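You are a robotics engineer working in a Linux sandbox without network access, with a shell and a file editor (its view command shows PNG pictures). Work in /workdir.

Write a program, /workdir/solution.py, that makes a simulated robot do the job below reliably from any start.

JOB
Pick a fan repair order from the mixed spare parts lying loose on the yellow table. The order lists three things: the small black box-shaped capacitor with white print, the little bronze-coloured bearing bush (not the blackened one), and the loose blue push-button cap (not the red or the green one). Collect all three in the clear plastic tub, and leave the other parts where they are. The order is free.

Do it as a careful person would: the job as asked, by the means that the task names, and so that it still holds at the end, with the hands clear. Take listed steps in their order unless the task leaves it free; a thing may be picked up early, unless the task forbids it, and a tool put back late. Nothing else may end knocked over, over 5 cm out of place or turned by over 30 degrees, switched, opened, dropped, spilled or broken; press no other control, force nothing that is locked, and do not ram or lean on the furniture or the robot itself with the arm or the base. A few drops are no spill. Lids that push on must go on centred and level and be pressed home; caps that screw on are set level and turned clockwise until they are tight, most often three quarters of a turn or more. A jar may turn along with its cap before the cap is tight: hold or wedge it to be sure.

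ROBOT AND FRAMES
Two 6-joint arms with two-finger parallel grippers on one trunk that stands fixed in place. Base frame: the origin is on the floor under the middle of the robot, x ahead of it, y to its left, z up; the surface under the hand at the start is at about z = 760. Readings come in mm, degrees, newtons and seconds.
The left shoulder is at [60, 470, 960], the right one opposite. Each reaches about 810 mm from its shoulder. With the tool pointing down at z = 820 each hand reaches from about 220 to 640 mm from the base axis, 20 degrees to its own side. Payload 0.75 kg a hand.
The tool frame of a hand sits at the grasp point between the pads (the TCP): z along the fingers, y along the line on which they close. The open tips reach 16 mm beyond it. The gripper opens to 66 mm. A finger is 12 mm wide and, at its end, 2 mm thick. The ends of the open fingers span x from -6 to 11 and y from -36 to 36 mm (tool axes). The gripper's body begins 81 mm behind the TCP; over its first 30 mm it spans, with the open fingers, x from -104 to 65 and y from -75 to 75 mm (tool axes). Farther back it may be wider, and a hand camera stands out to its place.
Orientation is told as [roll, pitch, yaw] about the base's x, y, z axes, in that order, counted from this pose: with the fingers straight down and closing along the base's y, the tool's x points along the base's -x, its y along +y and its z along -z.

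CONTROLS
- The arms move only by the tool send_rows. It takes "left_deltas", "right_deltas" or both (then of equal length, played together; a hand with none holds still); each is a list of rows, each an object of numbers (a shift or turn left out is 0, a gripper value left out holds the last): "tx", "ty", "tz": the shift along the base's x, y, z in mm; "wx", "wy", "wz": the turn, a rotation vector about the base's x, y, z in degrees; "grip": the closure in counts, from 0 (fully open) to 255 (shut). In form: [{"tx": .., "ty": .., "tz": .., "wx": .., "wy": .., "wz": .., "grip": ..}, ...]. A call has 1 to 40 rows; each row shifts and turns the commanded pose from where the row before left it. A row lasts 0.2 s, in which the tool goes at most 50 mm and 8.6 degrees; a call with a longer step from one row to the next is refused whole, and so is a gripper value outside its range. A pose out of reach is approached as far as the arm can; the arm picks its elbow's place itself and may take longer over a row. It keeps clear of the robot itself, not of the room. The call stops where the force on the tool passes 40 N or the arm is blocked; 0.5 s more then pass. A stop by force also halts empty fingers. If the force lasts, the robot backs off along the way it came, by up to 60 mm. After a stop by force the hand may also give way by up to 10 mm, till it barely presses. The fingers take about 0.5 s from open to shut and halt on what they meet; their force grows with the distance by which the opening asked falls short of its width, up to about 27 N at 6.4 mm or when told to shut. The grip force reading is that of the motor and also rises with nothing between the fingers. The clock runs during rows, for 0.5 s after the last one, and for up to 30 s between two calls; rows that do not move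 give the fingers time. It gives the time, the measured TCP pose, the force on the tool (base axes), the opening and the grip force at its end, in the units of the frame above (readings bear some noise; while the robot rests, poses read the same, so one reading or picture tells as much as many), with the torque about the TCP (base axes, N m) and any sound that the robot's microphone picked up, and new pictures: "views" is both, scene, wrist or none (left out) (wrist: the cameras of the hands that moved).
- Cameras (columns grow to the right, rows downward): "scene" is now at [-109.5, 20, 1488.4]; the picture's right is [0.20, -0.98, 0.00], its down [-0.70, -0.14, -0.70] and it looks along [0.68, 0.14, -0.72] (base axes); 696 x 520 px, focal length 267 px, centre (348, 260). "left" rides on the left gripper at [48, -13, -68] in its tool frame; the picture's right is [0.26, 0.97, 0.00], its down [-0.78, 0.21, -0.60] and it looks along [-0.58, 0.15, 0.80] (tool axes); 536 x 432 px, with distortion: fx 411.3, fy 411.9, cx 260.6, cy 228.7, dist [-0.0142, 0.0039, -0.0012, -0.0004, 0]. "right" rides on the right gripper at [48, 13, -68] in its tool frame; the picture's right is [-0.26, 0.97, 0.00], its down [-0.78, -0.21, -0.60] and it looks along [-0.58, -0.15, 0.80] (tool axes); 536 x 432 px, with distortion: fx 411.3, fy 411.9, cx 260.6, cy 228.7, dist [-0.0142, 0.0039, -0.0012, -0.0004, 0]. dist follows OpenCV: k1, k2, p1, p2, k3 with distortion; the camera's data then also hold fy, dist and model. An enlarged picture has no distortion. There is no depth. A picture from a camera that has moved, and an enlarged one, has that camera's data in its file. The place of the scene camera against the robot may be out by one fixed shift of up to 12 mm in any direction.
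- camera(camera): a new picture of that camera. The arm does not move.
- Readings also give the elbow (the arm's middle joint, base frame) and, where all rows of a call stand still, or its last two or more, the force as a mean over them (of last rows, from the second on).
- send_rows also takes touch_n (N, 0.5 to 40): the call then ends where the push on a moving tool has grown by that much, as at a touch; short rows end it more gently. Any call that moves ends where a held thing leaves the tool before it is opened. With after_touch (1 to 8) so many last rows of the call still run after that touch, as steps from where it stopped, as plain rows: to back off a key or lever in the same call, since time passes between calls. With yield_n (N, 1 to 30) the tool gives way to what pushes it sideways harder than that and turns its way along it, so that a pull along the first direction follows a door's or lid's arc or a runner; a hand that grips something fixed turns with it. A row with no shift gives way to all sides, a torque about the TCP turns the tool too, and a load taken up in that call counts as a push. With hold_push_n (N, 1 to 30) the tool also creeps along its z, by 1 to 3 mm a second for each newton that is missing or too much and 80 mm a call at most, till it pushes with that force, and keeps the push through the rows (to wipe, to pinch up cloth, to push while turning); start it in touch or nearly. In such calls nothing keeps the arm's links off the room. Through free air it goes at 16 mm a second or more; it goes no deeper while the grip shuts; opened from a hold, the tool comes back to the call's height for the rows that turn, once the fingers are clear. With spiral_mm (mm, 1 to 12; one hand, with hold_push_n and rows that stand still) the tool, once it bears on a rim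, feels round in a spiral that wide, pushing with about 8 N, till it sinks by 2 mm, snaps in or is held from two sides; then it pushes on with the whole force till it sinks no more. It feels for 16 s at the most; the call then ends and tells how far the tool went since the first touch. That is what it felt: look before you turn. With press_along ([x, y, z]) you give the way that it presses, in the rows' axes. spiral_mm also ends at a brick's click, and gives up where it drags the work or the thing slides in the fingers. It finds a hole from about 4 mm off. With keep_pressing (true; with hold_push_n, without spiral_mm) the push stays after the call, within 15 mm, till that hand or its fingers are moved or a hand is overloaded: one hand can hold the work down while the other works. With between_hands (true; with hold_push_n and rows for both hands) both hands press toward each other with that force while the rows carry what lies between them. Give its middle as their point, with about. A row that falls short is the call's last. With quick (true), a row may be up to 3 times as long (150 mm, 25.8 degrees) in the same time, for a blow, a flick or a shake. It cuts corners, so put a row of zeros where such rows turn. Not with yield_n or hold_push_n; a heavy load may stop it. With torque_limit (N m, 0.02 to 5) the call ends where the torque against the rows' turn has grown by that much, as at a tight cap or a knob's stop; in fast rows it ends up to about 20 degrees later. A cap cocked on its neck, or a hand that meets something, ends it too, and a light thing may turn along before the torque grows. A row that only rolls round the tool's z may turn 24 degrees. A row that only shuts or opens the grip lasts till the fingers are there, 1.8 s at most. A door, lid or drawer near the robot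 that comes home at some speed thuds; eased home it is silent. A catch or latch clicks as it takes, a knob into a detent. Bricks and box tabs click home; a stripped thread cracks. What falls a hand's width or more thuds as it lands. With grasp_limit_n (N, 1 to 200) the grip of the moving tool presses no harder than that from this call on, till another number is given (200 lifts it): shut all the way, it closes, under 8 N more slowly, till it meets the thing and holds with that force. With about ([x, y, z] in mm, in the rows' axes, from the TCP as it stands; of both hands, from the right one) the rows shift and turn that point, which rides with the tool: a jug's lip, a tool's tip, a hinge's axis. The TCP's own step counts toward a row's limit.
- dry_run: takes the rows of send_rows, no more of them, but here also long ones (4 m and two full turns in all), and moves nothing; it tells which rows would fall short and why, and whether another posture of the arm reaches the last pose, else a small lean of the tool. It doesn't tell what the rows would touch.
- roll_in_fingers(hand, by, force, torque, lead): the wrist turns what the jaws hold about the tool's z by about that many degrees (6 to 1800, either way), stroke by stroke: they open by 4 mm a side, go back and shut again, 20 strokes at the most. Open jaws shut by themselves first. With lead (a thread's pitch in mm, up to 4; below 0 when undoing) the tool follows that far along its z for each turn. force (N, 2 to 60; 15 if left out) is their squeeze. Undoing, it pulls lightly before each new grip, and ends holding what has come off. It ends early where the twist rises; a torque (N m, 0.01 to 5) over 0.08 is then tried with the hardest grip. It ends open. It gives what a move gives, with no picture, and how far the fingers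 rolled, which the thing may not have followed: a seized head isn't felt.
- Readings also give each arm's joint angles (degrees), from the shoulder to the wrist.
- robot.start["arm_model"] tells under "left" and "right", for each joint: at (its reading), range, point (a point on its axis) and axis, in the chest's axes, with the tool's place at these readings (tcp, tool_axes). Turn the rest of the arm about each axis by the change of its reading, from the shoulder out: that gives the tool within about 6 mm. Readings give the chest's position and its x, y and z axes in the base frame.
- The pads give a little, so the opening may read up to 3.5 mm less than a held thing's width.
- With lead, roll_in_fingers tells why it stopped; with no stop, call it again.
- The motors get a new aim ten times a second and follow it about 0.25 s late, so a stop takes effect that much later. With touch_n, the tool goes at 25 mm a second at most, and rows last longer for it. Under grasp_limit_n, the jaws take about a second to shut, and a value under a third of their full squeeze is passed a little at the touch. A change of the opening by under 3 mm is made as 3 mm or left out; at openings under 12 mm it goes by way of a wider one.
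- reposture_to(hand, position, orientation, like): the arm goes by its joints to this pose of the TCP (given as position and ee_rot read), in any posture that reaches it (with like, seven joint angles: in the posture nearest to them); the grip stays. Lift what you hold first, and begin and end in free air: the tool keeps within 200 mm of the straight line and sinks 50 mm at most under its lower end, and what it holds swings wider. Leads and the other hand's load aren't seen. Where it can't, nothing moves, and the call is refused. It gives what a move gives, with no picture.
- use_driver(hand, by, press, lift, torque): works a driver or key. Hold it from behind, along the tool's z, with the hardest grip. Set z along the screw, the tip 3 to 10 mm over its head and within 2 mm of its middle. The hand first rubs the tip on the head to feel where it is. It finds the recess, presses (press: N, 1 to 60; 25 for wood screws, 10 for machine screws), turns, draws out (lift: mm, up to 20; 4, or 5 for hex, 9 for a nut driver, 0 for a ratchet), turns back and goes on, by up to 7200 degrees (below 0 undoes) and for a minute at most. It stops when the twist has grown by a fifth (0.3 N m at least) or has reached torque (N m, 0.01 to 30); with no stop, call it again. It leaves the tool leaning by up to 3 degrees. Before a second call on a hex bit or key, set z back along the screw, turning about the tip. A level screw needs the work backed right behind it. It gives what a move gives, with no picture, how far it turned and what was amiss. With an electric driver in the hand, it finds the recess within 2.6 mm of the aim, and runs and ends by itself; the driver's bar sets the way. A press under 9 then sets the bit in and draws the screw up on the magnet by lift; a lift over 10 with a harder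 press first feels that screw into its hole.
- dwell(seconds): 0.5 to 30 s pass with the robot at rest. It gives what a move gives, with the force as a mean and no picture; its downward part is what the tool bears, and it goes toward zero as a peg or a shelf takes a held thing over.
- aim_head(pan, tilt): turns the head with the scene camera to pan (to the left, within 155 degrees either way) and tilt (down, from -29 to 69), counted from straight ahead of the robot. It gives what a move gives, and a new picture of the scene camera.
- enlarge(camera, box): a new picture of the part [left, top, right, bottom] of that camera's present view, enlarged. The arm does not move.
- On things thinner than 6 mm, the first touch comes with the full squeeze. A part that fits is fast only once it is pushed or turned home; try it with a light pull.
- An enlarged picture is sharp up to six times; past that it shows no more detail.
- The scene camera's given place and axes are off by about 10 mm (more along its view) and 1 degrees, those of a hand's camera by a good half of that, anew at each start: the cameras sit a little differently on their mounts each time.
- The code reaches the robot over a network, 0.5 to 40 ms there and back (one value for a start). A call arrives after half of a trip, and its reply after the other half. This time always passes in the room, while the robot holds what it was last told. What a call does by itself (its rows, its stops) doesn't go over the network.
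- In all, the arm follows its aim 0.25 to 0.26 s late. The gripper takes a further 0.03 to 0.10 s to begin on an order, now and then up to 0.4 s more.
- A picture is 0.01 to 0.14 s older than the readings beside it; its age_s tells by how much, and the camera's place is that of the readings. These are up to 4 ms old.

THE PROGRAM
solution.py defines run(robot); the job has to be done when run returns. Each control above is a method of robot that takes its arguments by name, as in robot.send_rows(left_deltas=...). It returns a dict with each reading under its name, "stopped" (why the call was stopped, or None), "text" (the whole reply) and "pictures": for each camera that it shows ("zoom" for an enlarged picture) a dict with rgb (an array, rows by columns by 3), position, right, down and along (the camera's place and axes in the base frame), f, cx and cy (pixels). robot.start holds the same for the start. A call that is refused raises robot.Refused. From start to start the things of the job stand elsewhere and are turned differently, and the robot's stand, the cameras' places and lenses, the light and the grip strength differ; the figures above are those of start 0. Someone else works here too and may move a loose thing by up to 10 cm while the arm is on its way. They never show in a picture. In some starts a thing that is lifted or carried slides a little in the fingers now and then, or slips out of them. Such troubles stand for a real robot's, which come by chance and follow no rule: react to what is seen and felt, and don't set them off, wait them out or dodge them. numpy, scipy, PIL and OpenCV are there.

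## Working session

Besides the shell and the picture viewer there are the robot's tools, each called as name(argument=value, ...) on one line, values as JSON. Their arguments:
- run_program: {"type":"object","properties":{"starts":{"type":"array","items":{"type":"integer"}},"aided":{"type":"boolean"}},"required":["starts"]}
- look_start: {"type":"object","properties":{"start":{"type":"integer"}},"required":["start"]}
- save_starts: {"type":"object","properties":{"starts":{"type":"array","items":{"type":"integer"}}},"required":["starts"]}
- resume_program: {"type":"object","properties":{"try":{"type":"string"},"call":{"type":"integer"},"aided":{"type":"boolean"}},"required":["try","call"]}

Start 0 reads:
time_s: 0.0
left_position: [339.7, 99.8, 1016.6]
left_ee_rot: [0.7, 0.5, -0.1]
left_wrist_force: [-0.7, -1.0, -1.0]
left_torque: [-0.02, -0.04, 0.0]
left_width: 66.0
left_grip_force: 0.1
left_joint angles: [52.9, 21.9, 0.0, 68.1, 0.0, 90.8, 52.8]
left_elbow: [161.1, 337.0, 1216.0]
right_position: [324.7, -141.3, 1018.6]
right_ee_rot: [-0.5, 0.4, 0.1]
right_wrist_force: [-0.5, 0.1, 0.2]
right_torque: [-0.07, 0.0, -0.04]
right_width: 66.0
right_grip_force: 0.0
right_joint angles: [51.1, 12.9, 0.0, 81.1, 0.0, 86.6, 51.0]
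right_elbow: [138.0, -373.1, 1239.1]
chest position: [0.1, -0.1, 960.0]
chest axes: [[1.0, -0.0002, 0.0], [0.0002, 1.0, 0.0], [0.0, 0.0, 1.0]]
head pan, tilt: [11.6, 45.9]
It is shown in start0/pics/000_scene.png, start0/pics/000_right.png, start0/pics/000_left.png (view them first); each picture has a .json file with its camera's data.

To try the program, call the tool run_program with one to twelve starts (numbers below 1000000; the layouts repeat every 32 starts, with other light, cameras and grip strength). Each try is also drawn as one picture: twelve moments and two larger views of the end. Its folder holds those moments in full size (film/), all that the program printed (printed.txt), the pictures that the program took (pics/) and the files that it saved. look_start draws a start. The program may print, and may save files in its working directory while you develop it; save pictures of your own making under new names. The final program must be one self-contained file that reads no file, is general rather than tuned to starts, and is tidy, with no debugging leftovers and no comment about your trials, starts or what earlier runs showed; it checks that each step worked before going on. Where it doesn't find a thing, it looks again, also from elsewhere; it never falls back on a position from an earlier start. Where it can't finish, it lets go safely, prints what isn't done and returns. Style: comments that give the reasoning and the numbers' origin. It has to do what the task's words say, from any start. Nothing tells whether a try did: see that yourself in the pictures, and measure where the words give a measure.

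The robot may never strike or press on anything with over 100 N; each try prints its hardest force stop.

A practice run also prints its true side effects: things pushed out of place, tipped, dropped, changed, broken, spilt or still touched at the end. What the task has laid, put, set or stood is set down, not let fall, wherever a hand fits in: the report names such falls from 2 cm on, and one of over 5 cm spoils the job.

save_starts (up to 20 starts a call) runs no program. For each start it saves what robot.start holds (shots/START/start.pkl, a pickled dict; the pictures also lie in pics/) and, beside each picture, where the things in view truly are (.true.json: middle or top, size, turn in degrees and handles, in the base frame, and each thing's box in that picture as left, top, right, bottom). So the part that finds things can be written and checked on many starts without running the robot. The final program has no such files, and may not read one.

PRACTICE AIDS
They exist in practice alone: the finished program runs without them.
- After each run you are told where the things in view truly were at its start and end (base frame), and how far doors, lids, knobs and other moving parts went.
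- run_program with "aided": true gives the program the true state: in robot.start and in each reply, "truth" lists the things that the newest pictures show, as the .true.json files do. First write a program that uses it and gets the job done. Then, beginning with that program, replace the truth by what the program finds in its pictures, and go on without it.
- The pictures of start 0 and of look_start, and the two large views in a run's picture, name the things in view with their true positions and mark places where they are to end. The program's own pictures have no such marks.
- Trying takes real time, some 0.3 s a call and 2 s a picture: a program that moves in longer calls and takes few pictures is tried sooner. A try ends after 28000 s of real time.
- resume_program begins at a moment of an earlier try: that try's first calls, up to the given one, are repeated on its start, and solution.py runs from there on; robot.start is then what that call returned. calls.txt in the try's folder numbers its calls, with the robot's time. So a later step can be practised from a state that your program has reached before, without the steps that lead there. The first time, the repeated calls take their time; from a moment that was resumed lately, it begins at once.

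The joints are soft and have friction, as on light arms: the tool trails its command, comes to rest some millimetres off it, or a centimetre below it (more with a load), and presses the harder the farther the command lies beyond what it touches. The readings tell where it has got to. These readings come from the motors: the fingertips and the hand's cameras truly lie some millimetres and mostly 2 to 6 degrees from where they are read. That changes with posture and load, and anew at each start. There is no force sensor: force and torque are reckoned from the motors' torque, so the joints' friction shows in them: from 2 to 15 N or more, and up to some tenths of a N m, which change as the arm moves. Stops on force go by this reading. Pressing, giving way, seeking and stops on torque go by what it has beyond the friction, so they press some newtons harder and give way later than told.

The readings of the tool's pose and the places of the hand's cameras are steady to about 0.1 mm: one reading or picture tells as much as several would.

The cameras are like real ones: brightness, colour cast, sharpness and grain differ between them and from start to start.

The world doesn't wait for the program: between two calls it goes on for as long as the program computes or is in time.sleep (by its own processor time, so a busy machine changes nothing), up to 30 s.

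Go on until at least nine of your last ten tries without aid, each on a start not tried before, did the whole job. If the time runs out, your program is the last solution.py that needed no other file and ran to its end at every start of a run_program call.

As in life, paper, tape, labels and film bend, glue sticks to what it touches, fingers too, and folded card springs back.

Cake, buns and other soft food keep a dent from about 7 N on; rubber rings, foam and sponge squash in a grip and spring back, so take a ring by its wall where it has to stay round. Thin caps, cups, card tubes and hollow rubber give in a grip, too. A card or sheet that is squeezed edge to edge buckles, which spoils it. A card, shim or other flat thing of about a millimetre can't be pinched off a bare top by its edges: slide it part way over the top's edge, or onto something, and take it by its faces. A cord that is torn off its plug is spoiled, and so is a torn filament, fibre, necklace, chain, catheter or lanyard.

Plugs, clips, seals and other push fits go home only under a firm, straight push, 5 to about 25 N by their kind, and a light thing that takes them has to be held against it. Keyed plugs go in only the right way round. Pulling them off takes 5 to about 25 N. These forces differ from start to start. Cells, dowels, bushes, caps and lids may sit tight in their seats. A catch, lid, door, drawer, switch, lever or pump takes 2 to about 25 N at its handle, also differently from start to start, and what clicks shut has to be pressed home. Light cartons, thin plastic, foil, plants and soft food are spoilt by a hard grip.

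```bash
cd /workdir; ls -laR . | head -50; cat start0/pics/*.json; nproc; free -g; python3 -c "import sys, numpy, scipy, cv2, PIL; print(sys.version, numpy.__version__, scipy.__version__, cv2.__version__, PIL.__version__)"; pip list 2>/dev/null
```

```text
.:
total 16
drwxr-xr-x  4 agent agent 4096 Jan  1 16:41 .
drwxr-xr-x 22 root  root  4096 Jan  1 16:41 ..
drwxr-xr-x  2 agent agent 4096 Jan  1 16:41 pics
drwxr-xr-x  3 agent agent 4096 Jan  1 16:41 start0

./pics:
total 8
drwxr-xr-x 2 agent agent 4096 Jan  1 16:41 .
drwxr-xr-x 4 agent agent 4096 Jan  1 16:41 ..

./start0:
total 12
drwxr-xr-x 3 agent agent 4096 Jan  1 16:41 .
drwxr-xr-x 4 agent agent 4096 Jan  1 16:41 ..
drwxr-xr-x 2 agent agent 4096 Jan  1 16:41 pics

./start0/pics:
total 1116
drwxr-xr-x 2 agent agent   4096 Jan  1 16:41 .
drwxr-xr-x 3 agent agent   4096 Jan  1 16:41 ..
-rw-r--r-- 1 agent agent    274 Jan  1  1970 000_left.json
-rw-r--r-- 1 agent agent 350007 Jan  1  1970 000_left.png
-rw-r--r-- 1 agent agent    276 Jan  1  1970 000_right.json
-rw-r--r-- 1 agent agent 275892 Jan  1  1970 000_right.png
-rw-r--r-- 1 agent agent    195 Jan  1  1970 000_scene.json
-rw-r--r-- 1 agent agent 491022 Jan  1  1970 000_scene.png
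{"position": [292.0, 86.4, 1084.9], "right": [-0.2527, 0.9675, 0.0139], "down": [0.7806, 0.1954, 0.5937], "along": [0.5716, 0.161, -0.8045], "f": 411.3, "cx": 260.6, "cy": 228.7, "fy": 411.9, "dist": [-0.0142, 0.0039, -0.0012, -0.0004, 0], "model": "radial", "age_s": 0.125}{"position": [276.6, -129.4, 1086.9], "right": [0.256, 0.9667, -0.0085], "down": [0.7793, -0.2012, 0.5935], "along": [0.572, -0.1586, -0.8048], "f": 411.3, "cx": 260.6, "cy": 228.7, "fy": 411.9, "dist": [-0.0142, 0.0039, -0.0012, -0.0004, 0], "model": "radial", "age_s": 0.11}{"position": [-109.5, 20.0, 1488.4], "right": [0.2002, -0.9797, 0.0], "down": [-0.703, -0.1437, -0.6965], "along": [0.6824, 0.1395, -0.7176], "f": 266.7, "cx": 348.0, "cy": 260.0, "age_s": 0.122}2
               total        used        free      shared  buff/cache   available
Mem:               3           0           3           0           0           3
Swap:              0           0           0
3.13.15 (main, Aug  5 2026, 12:25:43) [GCC 15.3.0] 2.3.5 1.16.1 4.12.0 12.3.0
```

View /workdir/start0/pics/000_scene.png

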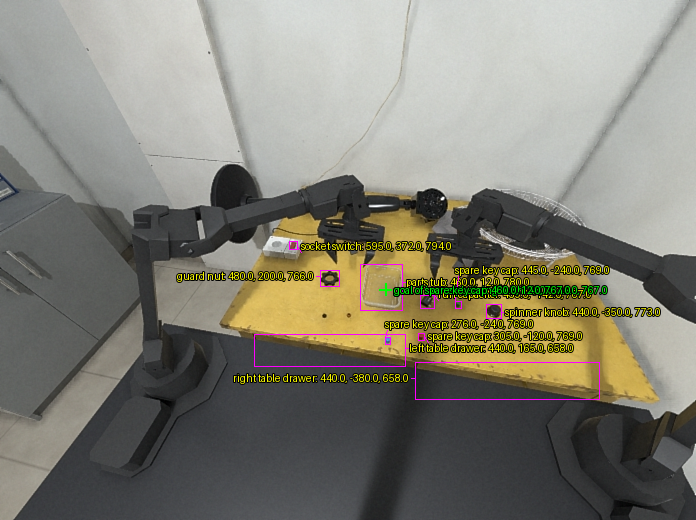

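View /workdir/start0/pics/000_right.png

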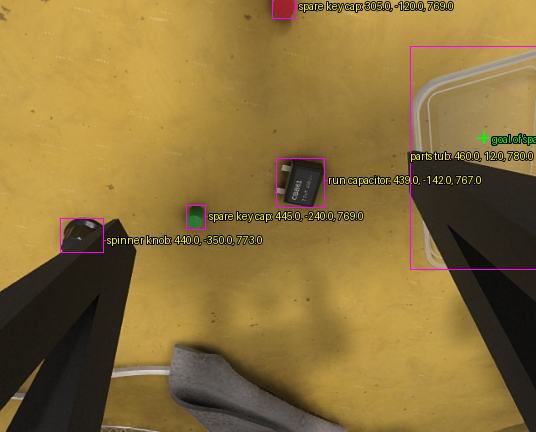

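View /workdir/start0/pics/000_left.png

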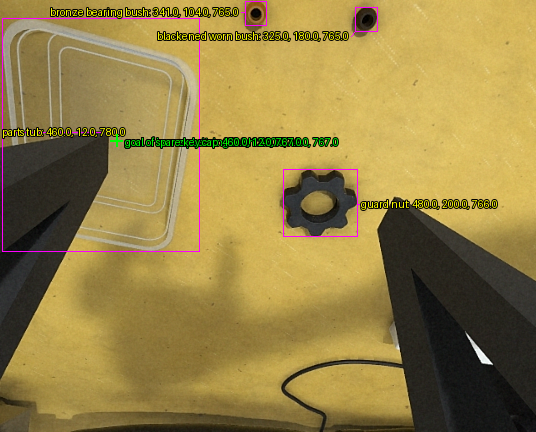

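save_starts(starts=[0,1,2,3,4,5,6,7,8,9,10,11,12,13,14,15,16,17,18,19])

```text
shots/0: start.pkl, pics/000_scene.true.json, pics/000_right.true.json, pics/000_left.true.json
shots/1: start.pkl, pics/000_scene.true.json, pics/000_right.true.json, pics/000_left.true.json
shots/2: start.pkl, pics/000_scene.true.json, pics/000_right.true.json, pics/000_left.true.json
shots/3: start.pkl, pics/000_scene.true.json, pics/000_right.true.json, pics/000_left.true.json
shots/4: start.pkl, pics/000_scene.true.json, pics/000_right.true.json, pics/000_left.true.json
shots/5: start.pkl, pics/000_scene.true.json, pics/000_right.true.json, pics/000_left.true.json
shots/6: start.pkl, pics/000_scene.true.json, pics/000_right.true.json, pics/000_left.true.json
shots/7: start.pkl, pics/000_scene.true.json, pics/000_right.true.json, pics/000_left.true.json
shots/8: start.pkl, pics/000_scene.true.json, pics/000_right.true.json, pics/000_left.true.json
shots/9: start.pkl, pics/000_scene.true.json, pics/000_right.true.json, pics/000_left.true.json
shots/10: start.pkl, pics/000_scene.true.json, pics/000_right.true.json, pics/000_left.true.json
shots/11: start.pkl, pics/000_scene.true.json, pics/000_right.true.json, pics/000_left.true.json
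shots/12: start.pkl, pics/000_scene.true.json, pics/000_right.true.json, pics/000_left.true.json
shots/13: start.pkl, pics/000_scene.true.json, pics/000_right.true.json, pics/000_left.true.json
shots/14: start.pkl, pics/000_scene.true.json, pics/000_right.true.json, pics/000_left.true.json
shots/15: start.pkl, pics/000_scene.true.json, pics/000_right.true.json, pics/000_left.true.json
shots/16: start.pkl, pics/000_scene.true.json, pics/000_right.true.json, pics/000_left.true.json
shots/17: start.pkl, pics/000_scene.true.json, pics/000_right.true.json, pics/000_left.true.json
shots/18: start.pkl, pics/000_scene.true.json, pics/000_right.true.json, pics/000_left.true.json
shots/19: start.pkl, pics/000_scene.true.json, pics/000_right.true.json, pics/000_left.true.json
```

```bash
cd /workdir; ls -R shots/0; for f in shots/0/pics/*.true.json; do echo $f; cat $f; echo; done; python3 -c "
import pickle
s=pickle.load(open('shots/0/start.pkl','rb'))
for k,v in s.items():
    if k=='pictures':
        for c,p in v.items():
            print(c,{a:(b.shape if a=='rgb' else b) for a,b in p.items()})
    else: print(repr(k),':',v)
"
```

```text
shots/0:
pics
start.pkl

shots/0/pics:
000_left.json
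000_left.png
000_left.true.json
000_right.json
000_right.png
000_right.true.json
000_scene.json
000_scene.png
000_scene.true.json
shots/0/pics/000_left.true.json
{"time_s": 0.0, "things": [{"name": "run capacitor", "centre": [439.0, -142.0, 767.0], "size": [37.0, 35.0, 15.0], "yaw": 152.0, "tilt": 0, "foot_top_z": [760.0, 775.0]}, {"name": "parts tub", "centre": [460.0, 12.0, 780.0], "size": [120.0, 164.0, 40.0], "yaw": 90.0, "tilt": 0, "foot_top_z": [760.0, 800.0], "box": [2, 18, 199, 251]}, {"name": "bronze bearing bush", "centre": [341.0, 104.0, 765.0], "size": [15.0, 15.0, 11.0], "yaw": -48.0, "tilt": 0, "foot_top_z": [760.0, 771.0], "box": [245, 1, 266, 25]}, {"name": "spare key cap", "centre": [276.0, -24.0, 769.0], "size": [15.0, 14.0, 18.0], "yaw": -92.0, "tilt": 0, "foot_top_z": [760.0, 778.0]}, {"name": "spare key cap", "centre": [305.0, -120.0, 769.0], "size": [15.0, 14.0, 18.0], "yaw": -90.0, "tilt": 0, "foot_top_z": [760.0, 778.0]}, {"name": "blackened worn bush", "centre": [325.0, 180.0, 765.0], "size": [15.0, 15.0, 11.0], "yaw": -90.0, "tilt": 0, "foot_top_z": [760.0, 771.0], "box": [355, 7, 377, 31]}, {"name": "spare key cap", "centre": [445.0, -240.0, 769.0], "size": [15.0, 14.0, 18.0], "yaw": -90.0, "tilt": 0, "foot_top_z": [760.0, 778.0]}, {"name": "guard nut", "centre": [480.0, 200.0, 766.0], "size": [67.0, 67.0, 13.0], "yaw": -90.0, "tilt": 0, "foot_top_z": [760.0, 773.0], "box": [283, 169, 357, 236]}, {"name": "spinner knob", "centre": [440.0, -350.0, 773.0], "size": [41.0, 40.0, 27.0], "yaw": -90.0, "tilt": 0, "foot_top_z": [760.0, 787.0]}, {"name": "left table drawer", "centre": [440.0, 165.0, 658.0], "handles": [[233.0, 165.0, 678.0]], "moves": "slides", "axis": [-1.0, 0.0, 0.0], "now": 0.0, "shut_open": [0.0, 340.0]}, {"name": "socket switch", "centre":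 [595.0, 372.0, 794.0], "handles": [[605.0, 372.0, 801.0]], "moves": "turns", "axis": [0.0, 1.0, 0.0], "pivot": [595.0, 372.0, 792.0], "now": -12.0, "shut_open": [-12.0, 12.0]}, {"name": "right table drawer", "centre": [440.0, -380.0, 658.0], "handles": [[233.0, -380.0, 678.0]], "moves": "slides", "axis": [-1.0, 0.0, 0.0], "now": 0.0, "shut_open": [0.0, 340.0]}]}
shots/0/pics/000_right.true.json
{"time_s": 0.0, "things": [{"name": "run capacitor", "centre": [439.0, -142.0, 767.0], "size": [37.0, 35.0, 15.0], "yaw": 152.0, "tilt": 0, "foot_top_z": [760.0, 775.0], "box": [276, 158, 324, 207]}, {"name": "parts tub", "centre": [460.0, 12.0, 780.0], "size": [120.0, 164.0, 40.0], "yaw": 90.0, "tilt": 0, "foot_top_z": [760.0, 800.0], "box": [410, 46, 544, 269]}, {"name": "bronze bearing bush", "centre": [341.0, 104.0, 765.0], "size": [15.0, 15.0, 11.0], "yaw": -48.0, "tilt": 0, "foot_top_z": [760.0, 771.0]}, {"name": "spare key cap", "centre": [276.0, -24.0, 769.0], "size": [15.0, 14.0, 18.0], "yaw": -92.0, "tilt": 0, "foot_top_z": [760.0, 778.0]}, {"name": "spare key cap", "centre": [305.0, -120.0, 769.0], "size": [15.0, 14.0, 18.0], "yaw": -90.0, "tilt": 0, "foot_top_z": [760.0, 778.0], "box": [272, -2, 295, 18]}, {"name": "blackened worn bush", "centre": [325.0, 180.0, 765.0], "size": [15.0, 15.0, 11.0], "yaw": -90.0, "tilt": 0, "foot_top_z": [760.0, 771.0]}, {"name": "spare key cap", "centre": [445.0, -240.0, 769.0], "size": [15.0, 14.0, 18.0], "yaw": -90.0, "tilt": 0, "foot_top_z": [760.0, 778.0], "box": [186, 205, 205, 229]}, {"name": "guard nut", "centre": [480.0, 200.0, 766.0], "size": [67.0, 67.0, 13.0], "yaw": -90.0, "tilt": 0, "foot_top_z": [760.0, 773.0]}, {"name": "spinner knob", "centre": [440.0, -350.0, 773.0], "size": [41.0, 40.0, 27.0], "yaw": -90.0, "tilt": 0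, "foot_top_z": [760.0, 787.0], "box": [60, 218, 103, 252]}, {"name": "left table drawer", "centre": [440.0, 165.0, 658.0], "handles": [[233.0, 165.0, 678.0]], "moves": "slides", "axis": [-1.0, 0.0, 0.0], "now": 0.0, "shut_open": [0.0, 340.0]}, {"name": "socket switch", "centre": [595.0, 372.0, 794.0], "handles": [[605.0, 372.0, 801.0]], "moves": "turns", "axis": [0.0, 1.0, 0.0], "pivot": [595.0, 372.0, 792.0], "now": -12.0, "shut_open": [-12.0, 12.0]}, {"name": "right table drawer", "centre": [440.0, -380.0, 658.0], "handles": [[233.0, -380.0, 678.0]], "moves": "slides", "axis": [-1.0, 0.0, 0.0], "now": 0.0, "shut_open": [0.0, 340.0]}]}
shots/0/pics/000_scene.true.json
{"time_s": 0.0, "things": [{"name": "run capacitor", "centre": [439.0, -142.0, 767.0], "size": [37.0, 35.0, 15.0], "yaw": 152.0, "tilt": 0, "foot_top_z": [760.0, 775.0], "box": [420, 295, 434, 308]}, {"name": "parts tub", "centre": [460.0, 12.0, 780.0], "size": [120.0, 164.0, 40.0], "yaw": 90.0, "tilt": 0, "foot_top_z": [760.0, 800.0], "box": [360, 264, 402, 310]}, {"name": "bronze bearing bush", "centre": [341.0, 104.0, 765.0], "size": [15.0, 15.0, 11.0], "yaw": -48.0, "tilt": 0, "foot_top_z": [760.0, 771.0]}, {"name": "spare key cap", "centre": [276.0, -24.0, 769.0], "size": [15.0, 14.0, 18.0], "yaw": -92.0, "tilt": 0, "foot_top_z": [760.0, 778.0], "box": [385, 337, 390, 344]}, {"name": "spare key cap", "centre": [305.0, -120.0, 769.0], "size": [15.0, 14.0, 18.0], "yaw": -90.0, "tilt": 0, "foot_top_z": [760.0, 778.0], "box": [418, 333, 424, 340]}, {"name": "blackened worn bush", "centre": [325.0, 180.0, 765.0], "size": [15.0, 15.0, 11.0], "yaw": -90.0, "tilt": 0, "foot_top_z": [760.0, 771.0]}, {"name": "spare key cap", "centre": [445.0, -240.0, 769.0], "size": [15.0, 14.0, 18.0], "yaw": -90.0, "tilt": 0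, "foot_top_z": [760.0, 778.0], "box": [455, 301, 461, 308]}, {"name": "guard nut", "centre": [480.0, 200.0, 766.0], "size": [67.0, 67.0, 13.0], "yaw": -90.0, "tilt": 0, "foot_top_z": [760.0, 773.0], "box": [320, 270, 339, 286]}, {"name": "spinner knob", "centre": [440.0, -350.0, 773.0], "size": [41.0, 40.0, 27.0], "yaw": -90.0, "tilt": 0, "foot_top_z": [760.0, 787.0], "box": [486, 304, 501, 318]}, {"name": "left table drawer", "centre": [440.0, 165.0, 658.0], "handles": [[233.0, 165.0, 678.0]], "moves": "slides", "axis": [-1.0, 0.0, 0.0], "now": 0.0, "shut_open": [0.0, 340.0], "box": [254, 334, 405, 366]}, {"name": "socket switch", "centre": [595.0, 372.0, 794.0], "handles": [[605.0, 372.0, 801.0]], "moves": "turns", "axis": [0.0, 1.0, 0.0], "pivot": [595.0, 372.0, 792.0], "now": -12.0, "shut_open": [-12.0, 12.0], "box": [289, 241, 297, 249]}, {"name": "right table drawer", "centre": [440.0, -380.0, 658.0], "handles": [[233.0, -380.0, 678.0]], "moves": "slides", "axis": [-1.0, 0.0, 0.0], "now": 0.0, "shut_open": [0.0, 340.0], "box": [415, 362, 599, 399]}]}
'stopped' : None
'text' : time_s: 0.0
left_position: [339.7, 99.8, 1016.6]
left_ee_rot: [0.7, 0.5, -0.1]
left_wrist_force: [-0.7, -1.0, -1.0]
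left_torque: [-0.02, -0.04, 0.0]
left_width: 66.0
left_grip_force: 0.1
left_joint angles: [52.9, 21.9, 0.0, 68.1, 0.0, 90.8, 52.8]
left_elbow: [161.1, 337.0, 1216.0]
right_position: [324.7, -141.3, 1018.6]
right_ee_rot: [-0.5, 0.4, 0.1]
right_wrist_force: [-0.5, 0.1, 0.2]
right_torque: [-0.07, 0.0, -0.04]
right_width: 66.0
right_grip_force: 0.0
right_joint angles: [51.1, 12.9, 0.0, 81.1, 0.0, 86.6, 51.0]
right_elbow: [138.0, -373.1, 1239.1]
chest position: [0.1, -0.1, 960.0]
chest axes: [[1.0, -0.0002, 0.0], [0.0002, 1.0, 0.0], [0.0, 0.0, 1.0]]
head pan, tilt: [11.6, 45.9]
'time_s' : 0.0
'left_position' : [339.7, 99.8, 1016.6]
'left_ee_rot' : [0.7, 0.5, -0.1]
'left_wrist_force' : [-0.7, -1.0, -1.0]
'left_torque' : [-0.02, -0.04, 0.0]
'left_width' : 66.0
'left_grip_force' : 0.1
'left_joint angles' : [52.9, 21.9, 0.0, 68.1, 0.0, 90.8, 52.8]
'left_elbow' : [161.1, 337.0, 1216.0]
'right_position' : [324.7, -141.3, 1018.6]
'right_ee_rot' : [-0.5, 0.4, 0.1]
'right_wrist_force' : [-0.5, 0.1, 0.2]
'right_torque' : [-0.07, 0.0, -0.04]
'right_width' : 66.0
'right_grip_force' : 0.0
'right_joint angles' : [51.1, 12.9, 0.0, 81.1, 0.0, 86.6, 51.0]
'right_elbow' : [138.0, -373.1, 1239.1]
'chest position' : [0.1, -0.1, 960.0]
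'chest axes' : [[1.0, -0.0002, 0.0], [0.0002, 1.0, 0.0], [0.0, 0.0, 1.0]]
'head pan, tilt' : [11.6, 45.9]
scene {'position': array([-109.5,   20. , 1488.4]), 'right': array([ 0.2002, -0.9797,  0.    ]), 'down': array([-0.703 , -0.1437, -0.6965]), 'along': array([ 0.6824,  0.1395, -0.7176]), 'f': 266.7, 'cx': 348.0, 'cy': 260.0, 'age_s': 0.122, 'rgb': (520, 696, 3)}
right {'position': array([ 276.6, -129.4, 1086.9]), 'right': array([ 0.256 ,  0.9667, -0.0085]), 'down': array([ 0.7793, -0.2012,  0.5935]), 'along': array([ 0.572 , -0.1586, -0.8048]), 'f': 411.3, 'cx': 260.6, 'cy': 228.7, 'fy': 411.9, 'dist': array([-0.0142,  0.0039, -0.0012, -0.0004,  0.    ]), 'model': 'radial', 'age_s': 0.11, 'rgb': (432, 536, 3)}
left {'position': array([ 292. ,   86.4, 1084.9]), 'right': array([-0.2527,  0.9675,  0.0139]), 'down': array([0.7806, 0.1954, 0.5937]), 'along': array([ 0.5716,  0.161 , -0.8045]), 'f': 411.3, 'cx': 260.6, 'cy': 228.7, 'fy': 411.9, 'dist': array([-0.0142,  0.0039, -0.0012, -0.0004,  0.    ]), 'model': 'radial', 'age_s': 0.125, 'rgb': (432, 536, 3)}
'arm_model' : {'left': {'at': [52.93, 21.85, 0.0, 68.14, 0.01, 90.85, 52.78], 'range': [[-175.0, 175.0], [-104.0, 70.0], [0.0, 0.0], [2.0, 178.0], [-175.0, 175.0], [-105.0, 126.0], [-175.0, 175.0]], 'point': [[60.0, 470.0, -48.0], [60.0, 470.0, 0.0], [60.0, 470.0, 0.0], [160.6, 336.8, 256.3], [281.2, 177.2, 256.3], [341.5, 97.4, 256.3], [340.6, 98.7, 151.6]], 'axis': [[0.0, 0.0, -1.0], [0.7979, 0.6028, 0.0], [0.0, 0.0, 0.0], [0.7979, 0.6028, 0.0], [-0.6028, 0.7979, -0.0001], [0.7979, 0.6028, -0.0001], [0.009, -0.0117, 0.9999]], 'slides': [False, False, False, False, False, False, False], 'tcp': [339.8, 99.8, 56.6], 'tool_axes': [[-1.0, 0.0016, 0.0082], [0.0017, 0.9999, 0.0117], [-0.0082, 0.0117, -0.9999]]}, 'right':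 {'at': [51.13, 12.91, 0.0, 81.11, 0.05, 86.61, 51.0], 'range': [[-175.0, 175.0], [-104.0, 70.0], [0.0, 0.0], [2.0, 178.0], [-175.0, 175.0], [-105.0, 126.0], [-175.0, 175.0]], 'point': [[60.0, -470.0, -48.1], [60.0, -470.0, 0.0], [60.0, -470.0, 0.0], [138.5, -372.6, 279.1], [263.7, -217.3, 265.1], [326.3, -139.6, 258.1], [325.5, -140.5, 153.4]], 'axis': [[0.0, 0.0, 1.0], [-0.7786, 0.6275, 0.0], [0.0, 0.0, 0.0], [-0.7786, 0.6275, 0.0], [0.626, 0.7767, -0.07], [-0.7785, 0.6276, 0.0008], [-0.0075, -0.008, -0.9999]], 'slides': [False, False, False, False, False, False, False], 'tcp': [324.8, -141.2, 58.4], 'tool_axes': [[-1.0, -0.0014, 0.0068], [-0.0015, 1.0, -0.008], [-0.0068, -0.008, -0.9999]]}}
```

save_starts(starts=[20,21,22,23,24,25,26,27,28,29,30,31])

```text
shots/20: start.pkl, pics/000_scene.true.json, pics/000_right.true.json, pics/000_left.true.json
shots/21: start.pkl, pics/000_scene.true.json, pics/000_right.true.json, pics/000_left.true.json
shots/22: start.pkl, pics/000_scene.true.json, pics/000_right.true.json, pics/000_left.true.json
shots/23: start.pkl, pics/000_scene.true.json, pics/000_right.true.json, pics/000_left.true.json
shots/24: start.pkl, pics/000_scene.true.json, pics/000_right.true.json, pics/000_left.true.json
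shots/25: start.pkl, pics/000_scene.true.json, pics/000_right.true.json, pics/000_left.true.json
shots/26: start.pkl, pics/000_scene.true.json, pics/000_right.true.json, pics/000_left.true.json
shots/27: start.pkl, pics/000_scene.true.json, pics/000_right.true.json, pics/000_left.true.json
shots/28: start.pkl, pics/000_scene.true.json, pics/000_right.true.json, pics/000_left.true.json
shots/29: start.pkl, pics/000_scene.true.json, pics/000_right.true.json, pics/000_left.true.json
shots/30: start.pkl, pics/000_scene.true.json, pics/000_right.true.json, pics/000_left.true.json
shots/31: start.pkl, pics/000_scene.true.json, pics/000_right.true.json, pics/000_left.true.json
```

```bash
cd /workdir; python3 -c "
import json,pickle
for s in range(20):
    t=json.load(open(f'shots/{s}/pics/000_scene.true.json'))
    st=pickle.load(open(f'shots/{s}/start.pkl','rb'))
    print('---',s, st['left_position'],st['right_position'],st['head pan, tilt'],st['chest position'],st['pictures']['scene']['position'],st['pictures']['scene']['f'],st['pictures']['left']['f'])
    for th in t['things']:
        if 'size' in th: print('   ',th['name'],th['centre'],th['size'],th['yaw'],th['tilt'])
"
```

```text
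--- 0 [339.7, 99.8, 1016.6] [324.7, -141.3, 1018.6] [11.6, 45.9] [0.1, -0.1, 960.0] [-109.5   20.  1488.4] 266.7 411.3
    run capacitor [439.0, -142.0, 767.0] [37.0, 35.0, 15.0] 152.0 0
    parts tub [460.0, 12.0, 780.0] [120.0, 164.0, 40.0] 90.0 0
    bronze bearing bush [341.0, 104.0, 765.0] [15.0, 15.0, 11.0] -48.0 0
    spare key cap [276.0, -24.0, 769.0] [15.0, 14.0, 18.0] -92.0 0
    spare key cap [305.0, -120.0, 769.0] [15.0, 14.0, 18.0] -90.0 0
    blackened worn bush [325.0, 180.0, 765.0] [15.0, 15.0, 11.0] -90.0 0
    spare key cap [445.0, -240.0, 769.0] [15.0, 14.0, 18.0] -90.0 0
    guard nut [480.0, 200.0, 766.0] [67.0, 67.0, 13.0] -90.0 0
    spinner knob [440.0, -350.0, 773.0] [41.0, 40.0, 27.0] -90.0 0
--- 1 [357.1, 218.0, 1040.2] [325.7, -139.7, 1048.7] [18.3, 50.6] [0.0, 0.1, 960.1] [-118.1   29.5 1480.3] 270.3 411.3
    run capacitor [413.0, -80.0, 767.0] [37.0, 35.0, 15.0] -68.0 0
    parts tub [547.0, 12.0, 780.0] [120.0, 164.0, 40.0] 5.0 0
    spare key cap [322.0, 9.0, 769.0] [15.0, 14.0, 18.0] 125.0 0
    blackened worn bush [375.0, 280.0, 765.0] [15.0, 15.0, 11.0] -90.0 0
    spare key cap [355.0, -20.0, 769.0] [15.0, 14.0, 18.0] -90.0 0
    spare key cap [495.0, -140.0, 769.0] [15.0, 14.0, 18.0] -90.0 0
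    guard nut [530.0, 300.0, 766.0] [67.0, 67.0, 13.0] -90.0 0
    spinner knob [490.0, -250.0, 773.0] [41.0, 40.0, 27.0] -90.0 0
--- 2 [372.1, 190.4, 1027.1] [335.0, -115.0, 985.9] [12.4, 45.4] [0.1, -0.1, 960.1] [-109.3   21.5 1489.1] 266.7 411.3
    run capacitor [437.0, -218.0, 767.0] [37.0, 35.0, 15.0] -99.0 0
    parts tub [564.0, -8.0, 780.0] [120.0, 164.0, 40.0] 40.0 0
    bronze bearing bush [510.0, 146.0, 765.0] [15.0, 15.0, 11.0] -72.0 0
    spare key cap [388.0, 159.0, 769.0] [15.0, 14.0, 18.0] 107.0 0
    spare key cap [405.0, -70.0, 769.0] [15.0, 14.0, 18.0] -90.0 0
    blackened worn bush [425.0, 230.0, 765.0] [15.0, 15.0, 11.0] -90.0 0
    spare key cap [545.0, -190.0, 769.0] [15.0, 14.0, 18.0] -90.0 0
    guard nut [580.0, 250.0, 766.0] [67.0, 67.0, 13.0] -90.0 0
    spinner knob [540.0, -300.0, 773.0] [41.0, 40.0, 27.0] -90.0 0
--- 3 [283.4, 62.2, 1064.6] [303.3, -182.7, 1112.1] [-1.2, 50.3] [-0.1, -0.0, 960.0] [-113.1   -2.  1480.8] 286.1 411.3
    run capacitor [305.0, -164.0, 767.0] [37.0, 35.0, 15.0] 156.0 0
    parts tub [416.0, -161.0, 780.0] [120.0, 164.0, 40.0] 177.0 0
    bronze bearing bush [354.0, 175.0, 765.0] [15.0, 15.0, 11.0] -167.0 0
    spare key cap [312.0, -21.0, 769.0] [15.0, 14.0, 18.0] -157.0 0
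    blackened worn bush [275.0, 130.0, 765.0] [15.0, 15.0, 11.0] -90.0 0
    guard nut [430.0, 150.0, 766.0] [67.0, 67.0, 13.0] -90.0 0
    spare key cap [255.0, -170.0, 769.0] [15.0, 14.0, 18.0] -90.0 0
    spare key cap [395.0, -290.0, 769.0] [15.0, 14.0, 18.0] -90.0 0
    spinner knob [390.0, -400.0, 773.0] [41.0, 40.0, 27.0] -90.0 0
--- 4 [351.3, 45.4, 1009.2] [399.4, -270.7, 1058.7] [-24.1, 57.1] [-0.1, -0.1, 960.0] [-129.8  -34.6 1470.3] 329.8 411.3
    run capacitor [263.0, -404.0, 767.0] [37.0, 35.0, 15.0] -152.0 0
    parts tub [482.0, -40.0, 780.0] [120.0, 164.0, 40.0] -11.0 0
    bronze bearing bush [287.0, 81.0, 765.0] [15.0, 15.0, 11.0] 64.0 0
    spare key cap [358.0, 31.0, 769.0] [15.0, 14.0, 18.0] -53.0 0
    blackened worn bush [325.0, 80.0, 765.0] [15.0, 15.0, 11.0] -90.0 0
    guard nut [480.0, 100.0, 766.0] [67.0, 67.0, 13.0] -90.0 0
    spare key cap [445.0, -340.0, 769.0] [15.0, 14.0, 18.0] -90.0 0
    spare key cap [305.0, -220.0, 769.0] [15.0, 14.0, 18.0] -90.0 0
    spinner knob [440.0, -450.0, 773.0] [41.0, 40.0, 27.0] -90.0 0
--- 5 [341.1, 95.4, 1022.3] [356.2, -219.5, 1026.2] [-2.1, 55.5] [-0.2, 0.0, 959.8] [-120.2   -3.3 1472.5] 331.6 411.3
    run capacitor [421.0, -247.0, 767.0] [37.0, 35.0, 15.0] -80.0 0
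    parts tub [437.0, -82.0, 780.0] [120.0, 164.0, 40.0] -169.0 0
    bronze bearing bush [345.0, 95.0, 765.0] [15.0, 15.0, 11.0] -80.0 0
    spare key cap [341.0, 11.0, 769.0] [15.0, 14.0, 18.0] 83.0 0
    blackened worn bush [275.0, 130.0, 765.0] [15.0, 15.0, 11.0] -90.0 0
    spare key cap [395.0, -290.0, 769.0] [15.0, 14.0, 18.0] -90.0 0
    guard nut [430.0, 150.0, 766.0] [67.0, 67.0, 13.0] -90.0 0
    spare key cap [255.0, -170.0, 769.0] [15.0, 14.0, 18.0] -90.0 0
    spinner knob [390.0, -400.0, 773.0] [41.0, 40.0, 27.0] -90.0 0
--- 6 [284.6, 56.4, 1063.9] [304.7, -181.0, 1109.6] [-5.4, 50.5] [0.1, -0.0, 960.0] [-113.6   -8.8 1480.6] 316.8 411.3
    run capacitor [328.0, -176.0, 767.0] [37.0, 35.0, 15.0] -18.0 0
    parts tub [479.0, -168.0, 780.0] [120.0, 164.0, 40.0] 152.0 0
    bronze bearing bush [352.0, 119.0, 765.0] [15.0, 15.0, 11.0] -5.0 0
    spare key cap [386.0, -30.0, 769.0] [15.0, 14.0, 18.0] -162.0 0
    blackened worn bush [325.0, 80.0, 765.0] [15.0, 15.0, 11.0] -90.0 0
    spare key cap [305.0, -220.0, 769.0] [15.0, 14.0, 18.0] -90.0 0
    guard nut [480.0, 100.0, 766.0] [67.0, 67.0, 13.0] -90.0 0
    spare key cap [445.0, -340.0, 769.0] [15.0, 14.0, 18.0] -90.0 0
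--- 7 [319.9, 153.2, 1064.7] [317.2, -156.9, 1038.2] [-8.9, 47.9] [-0.1, -0.1, 960.1] [-111.1  -14.9 1484.9] 342.5 411.3
    run capacitor [380.0, -204.0, 767.0] [37.0, 35.0, 15.0] 50.0 0
    parts tub [486.0, -35.0, 780.0] [120.0, 164.0, 40.0] 1.0 0
    bronze bearing bush [400.0, 196.0, 765.0] [15.0, 15.0, 11.0] 78.0 0
    spare key cap [311.0, 35.0, 769.0] [15.0, 14.0, 18.0] -129.0 0
    spare key cap [445.0, -140.0, 769.0] [15.0, 14.0, 18.0] -90.0 0
    spare key cap [305.0, -20.0, 769.0] [15.0, 14.0, 18.0] -90.0 0
    spinner knob [440.0, -250.0, 773.0] [41.0, 40.0, 27.0] -90.0 0
    blackened worn bush [325.0, 280.0, 765.0] [15.0, 15.0, 11.0] -90.0 0
    guard nut [480.0, 300.0, 766.0] [67.0, 67.0, 13.0] -90.0 0
--- 8 [342.1, 92.3, 1012.8] [325.1, -140.5, 1037.1] [-17.4, 63.3] [-0.1, 0.1, 960.0] [-135.6  -22.4 1461.6] 272.6 411.3
    run capacitor [349.0, -184.0, 767.0] [37.0, 35.0, 15.0] -101.0 0
    parts tub [484.0, -70.0, 780.0] [120.0, 164.0, 40.0] 24.0 0
    spare key cap [291.0, 88.0, 769.0] [15.0, 14.0, 18.0] -57.0 0
    spare key cap [305.0, -70.0, 769.0] [15.0, 14.0, 18.0] -90.0 0
    blackened worn bush [325.0, 230.0, 765.0] [15.0, 15.0, 11.0] -90.0 0
    spare key cap [445.0, -190.0, 769.0] [15.0, 14.0, 18.0] -90.0 0
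    guard nut [480.0, 250.0, 766.0] [67.0, 67.0, 13.0] -90.0 0
    spinner knob [440.0, -300.0, 773.0] [41.0, 40.0, 27.0] -90.0 0
--- 9 [327.9, 134.3, 1037.7] [306.4, -177.9, 1092.3] [-17.8, 43.4] [0.1, -0.1, 959.9] [-109.6  -31.3 1492.8] 278.7 411.3
    run capacitor [523.0, -162.0, 767.0] [37.0, 35.0, 15.0] -91.0 0
    parts tub [574.0, 29.0, 780.0] [120.0, 164.0, 40.0] -44.0 0
    bronze bearing bush [447.0, -23.0, 765.0] [15.0, 15.0, 11.0] -61.0 0
    spare key cap [390.0, -34.0, 769.0] [15.0, 14.0, 18.0] 15.0 0
    blackened worn bush [425.0, 180.0, 765.0] [15.0, 15.0, 11.0] -90.0 0
    spare key cap [405.0, -120.0, 769.0] [15.0, 14.0, 18.0] -90.0 0
    guard nut [580.0, 200.0, 766.0] [67.0, 67.0, 13.0] -90.0 0
    spare key cap [545.0, -240.0, 769.0] [15.0, 14.0, 18.0] -90.0 0
    spinner knob [540.0, -350.0, 773.0] [41.0, 40.0, 27.0] -90.0 0
--- 10 [345.3, 78.1, 984.9] [314.8, -162.2, 1094.5] [-5.1, 63.7] [0.1, 0.2, 959.9] [-133.    -6.7 1461.2] 323.1 411.3
    run capacitor [420.0, -228.0, 767.0] [37.0, 35.0, 15.0] 35.0 0
    parts tub [413.0, -89.0, 780.0] [120.0, 164.0, 40.0] -154.0 0
    bronze bearing bush [348.0, 168.0, 765.0] [15.0, 15.0, 11.0] -56.0 0
    spare key cap [290.0, -98.0, 769.0] [15.0, 14.0, 18.0] 82.0 0
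    blackened worn bush [275.0, 130.0, 765.0] [15.0, 15.0, 11.0] -90.0 0
    guard nut [430.0, 150.0, 766.0] [67.0, 67.0, 13.0] -90.0 0
    spare key cap [255.0, -170.0, 769.0] [15.0, 14.0, 18.0] -90.0 0
    spare key cap [395.0, -290.0, 769.0] [15.0, 14.0, 18.0] -90.0 0
    spinner knob [390.0, -400.0, 773.0] [41.0, 40.0, 27.0] -90.0 0
--- 11 [260.9, 126.8, 1082.3] [342.6, -87.3, 985.4] [-11.4, 58.1] [-0.1, -0.1, 960.0] [-125.5  -16.4 1468.8] 263.2 411.3
    run capacitor [495.0, -147.0, 767.0] [37.0, 35.0, 15.0] -172.0 0
    parts tub [508.0, -10.0, 780.0] [120.0, 164.0, 40.0] 40.0 0
    bronze bearing bush [357.0, 192.0, 765.0] [15.0, 15.0, 11.0] 43.0 0
    spare key cap [310.0, 180.0, 769.0] [15.0, 14.0, 18.0] 25.0 0
    spare key cap [355.0, -70.0, 769.0] [15.0, 14.0, 18.0] -90.0 0
    spare key cap [495.0, -190.0, 769.0] [15.0, 14.0, 18.0] -90.0 0
    spinner knob [490.0, -300.0, 773.0] [41.0, 40.0, 27.0] -90.0 0
    blackened worn bush [375.0, 230.0, 765.0] [15.0, 15.0, 11.0] -90.0 0
    guard nut [530.0, 250.0, 766.0] [67.0, 67.0, 13.0] -90.0 0
--- 12 [352.8, 28.7, 983.8] [393.2, -436.4, 1083.8] [-7.6, 53.3] [-0.2, -0.1, 960.0] [-117.8  -12.  1476.1] 268.5 411.3
    run capacitor [312.0, -425.0, 767.0] [37.0, 35.0, 15.0] 114.0 0
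    parts tub [458.0, -170.0, 780.0] [120.0, 164.0, 40.0] 169.0 0
    bronze bearing bush [342.0, 118.0, 765.0] [15.0, 15.0, 11.0] -30.0 0
    spare key cap [334.0, -56.0, 769.0] [15.0, 14.0, 18.0] -26.0 0
    blackened worn bush [325.0, 80.0, 765.0] [15.0, 15.0, 11.0] -90.0 0
    guard nut [480.0, 100.0, 766.0] [67.0, 67.0, 13.0] -90.0 0
    spinner knob [440.0, -450.0, 773.0] [41.0, 40.0, 27.0] -90.0 0
    spare key cap [445.0, -340.0, 769.0] [15.0, 14.0, 18.0] -90.0 0
--- 13 [317.6, 157.1, 1055.0] [333.0, -119.1, 1031.1] [-4.2, 55.8] [0.0, 0.0, 959.8] [-120.7   -6.4 1472.3] 284.6 411.3
    run capacitor [348.0, -159.0, 767.0] [37.0, 35.0, 15.0] 147.0 0
    parts tub [530.0, 40.0, 780.0] [120.0, 164.0, 40.0] 37.0 0
    spare key cap [300.0, 10.0, 769.0] [15.0, 14.0, 18.0] 148.0 0
    spare key cap [355.0, -70.0, 769.0] [15.0, 14.0, 18.0] -90.0 0
    blackened worn bush [375.0, 230.0, 765.0] [15.0, 15.0, 11.0] -90.0 0
    spare key cap [495.0, -190.0, 769.0] [15.0, 14.0, 18.0] -90.0 0
    spinner knob [490.0, -300.0, 773.0] [41.0, 40.0, 27.0] -90.0 0
    guard nut [530.0, 250.0, 766.0] [67.0, 67.0, 13.0] -90.0 0
--- 14 [322.8, 146.0, 1017.9] [385.7, -162.0, 985.4] [-11.7, 57.9] [0.2, 0.2, 959.9] [-125.3  -17.  1469.1] 303.7 411.3
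    run capacitor [324.0, -175.0, 767.0] [37.0, 35.0, 15.0] -151.0 0
    parts tub [482.0, -18.0, 780.0] [120.0, 164.0, 40.0] -73.0 0
    bronze bearing bush [479.0, 105.0, 765.0] [15.0, 15.0, 11.0] -65.0 0
    spare key cap [299.0, 95.0, 769.0] [15.0, 14.0, 18.0] 159.0 0
    spare key cap [305.0, -120.0, 769.0] [15.0, 14.0, 18.0] -90.0 0
    spare key cap [445.0, -240.0, 769.0] [15.0, 14.0, 18.0] -90.0 0
    blackened worn bush [325.0, 180.0, 765.0] [15.0, 15.0, 11.0] -90.0 0
    spinner knob [440.0, -350.0, 773.0] [41.0, 40.0, 27.0] -90.0 0
    guard nut [480.0, 200.0, 766.0] [67.0, 67.0, 13.0] -90.0 0
--- 15 [288.1, 34.3, 1038.9] [407.4, -329.2, 1086.8] [-21.2, 45.8] [-0.1, 0.2, 960.1] [-114.2  -35.9 1488.4] 274.2 411.3
    run capacitor [352.0, -335.0, 767.0] [37.0, 35.0, 15.0] -141.0 0
    parts tub [457.0, -100.0, 780.0] [120.0, 164.0, 40.0] 6.0 0
    bronze bearing bush [424.0, 72.0, 765.0] [15.0, 15.0, 11.0] 86.0 0
    spare key cap [366.0, -13.0, 769.0] [15.0, 14.0, 18.0] 178.0 0
    blackened worn bush [275.0, 130.0, 765.0] [15.0, 15.0, 11.0] -90.0 0
    spinner knob [390.0, -400.0, 773.0] [41.0, 40.0, 27.0] -90.0 0
    guard nut [430.0, 150.0, 766.0] [67.0, 67.0, 13.0] -90.0 0
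    spare key cap [255.0, -170.0, 769.0] [15.0, 14.0, 18.0] -90.0 0
--- 16 [325.1, 140.9, 1057.0] [344.4, -80.8, 1039.3] [2.4, 40.3] [0.0, 0.0, 960.1] [-101.6    4.4 1498.4] 331.7 411.3
    run capacitor [450.0, -151.0, 767.0] [37.0, 35.0, 15.0] 36.0 0
    parts tub [531.0, -13.0, 780.0] [120.0, 164.0, 40.0] 164.0 0
    bronze bearing bush [471.0, 196.0, 765.0] [15.0, 15.0, 11.0] 40.0 0
    spare key cap [399.0, 113.0, 769.0] [15.0, 14.0, 18.0] 113.0 0
    spare key cap [355.0, -20.0, 769.0] [15.0, 14.0, 18.0] -90.0 0
    spare key cap [495.0, -140.0, 769.0] [15.0, 14.0, 18.0] -90.0 0
    blackened worn bush [375.0, 280.0, 765.0] [15.0, 15.0, 11.0] -90.0 0
    spinner knob [490.0, -250.0, 773.0] [41.0, 40.0, 27.0] -90.0 0
    guard nut [530.0, 300.0, 766.0] [67.0, 67.0, 13.0] -90.0 0
--- 17 [322.7, 147.2, 1020.5] [325.4, -139.2, 1030.8] [-21.2, 49.4] [-0.2, 0.0, 960.2] [-118.2  -34.3 1482.4] 276.9 411.3
    run capacitor [359.0, -184.0, 767.0] [37.0, 35.0, 15.0] 108.0 0
    parts tub [510.0, 6.0, 780.0] [120.0, 164.0, 40.0] -5.0 0
    bronze bearing bush [386.0, 153.0, 765.0] [15.0, 15.0, 11.0] 116.0 0
    spare key cap [276.0, 106.0, 769.0] [15.0, 14.0, 18.0] 154.0 0
    spare key cap [445.0, -140.0, 769.0] [15.0, 14.0, 18.0] -90.0 0
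    spare key cap [305.0, -20.0, 769.0] [15.0, 14.0, 18.0] -90.0 0
    blackened worn bush [325.0, 280.0, 765.0] [15.0, 15.0, 11.0] -90.0 0
    spinner knob [440.0, -250.0, 773.0] [41.0, 40.0, 27.0] -90.0 0
    guard nut [480.0, 300.0, 766.0] [67.0, 67.0, 13.0] -90.0 0
--- 18 [301.2, 187.2, 1095.9] [346.4, -72.1, 984.0] [19.9, 49.9] [0.0, 0.1, 959.8] [-118.1   32.2 1481.5] 267.8 411.3
    run capacitor [256.0, -86.0, 767.0] [37.0, 35.0, 15.0] -14.0 0
    parts tub [467.0, 17.0, 780.0] [120.0, 164.0, 40.0] 170.0 0
    bronze bearing bush [453.0, 151.0, 765.0] [15.0, 15.0, 11.0] 165.0 0
    spare key cap [346.0, 113.0, 769.0] [15.0, 14.0, 18.0] -178.0 0
    spare key cap [305.0, -20.0, 769.0] [15.0, 14.0, 18.0] -90.0 0
    spare key cap [445.0, -140.0, 769.0] [15.0, 14.0, 18.0] -90.0 0
    spinner knob [440.0, -250.0, 773.0] [41.0, 40.0, 27.0] -90.0 0
    blackened worn bush [325.0, 280.0, 765.0] [15.0, 15.0, 11.0] -90.0 0
    guard nut [480.0, 300.0, 766.0] [67.0, 67.0, 13.0] -90.0 0
--- 19 [276.8, 89.4, 1074.0] [341.3, -241.7, 1099.9] [-11.2, 55.5] [-0.1, -0.0, 960.0] [-121.7  -17.  1472.7] 308.3 411.3
    run capacitor [310.0, -164.0, 767.0] [37.0, 35.0, 15.0] -1.0 0
    parts tub [525.0, -167.0, 780.0] [120.0, 164.0, 40.0] -75.0 0
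    bronze bearing bush [459.0, 69.0, 765.0] [15.0, 15.0, 11.0] -125.0 0
    spare key cap [327.0, 57.0, 769.0] [15.0, 14.0, 18.0] 49.0 0
    blackened worn bush [375.0, 130.0, 765.0] [15.0, 15.0, 11.0] -90.0 0
    spare key cap [355.0, -170.0, 769.0] [15.0, 14.0, 18.0] -90.0 0
    spare key cap [495.0, -290.0, 769.0] [15.0, 14.0, 18.0] -90.0 0
    spinner knob [490.0, -400.0, 773.0] [41.0, 40.0, 27.0] -90.0 0
    guard nut [530.0, 150.0, 766.0] [67.0, 67.0, 13.0] -90.0 0
```

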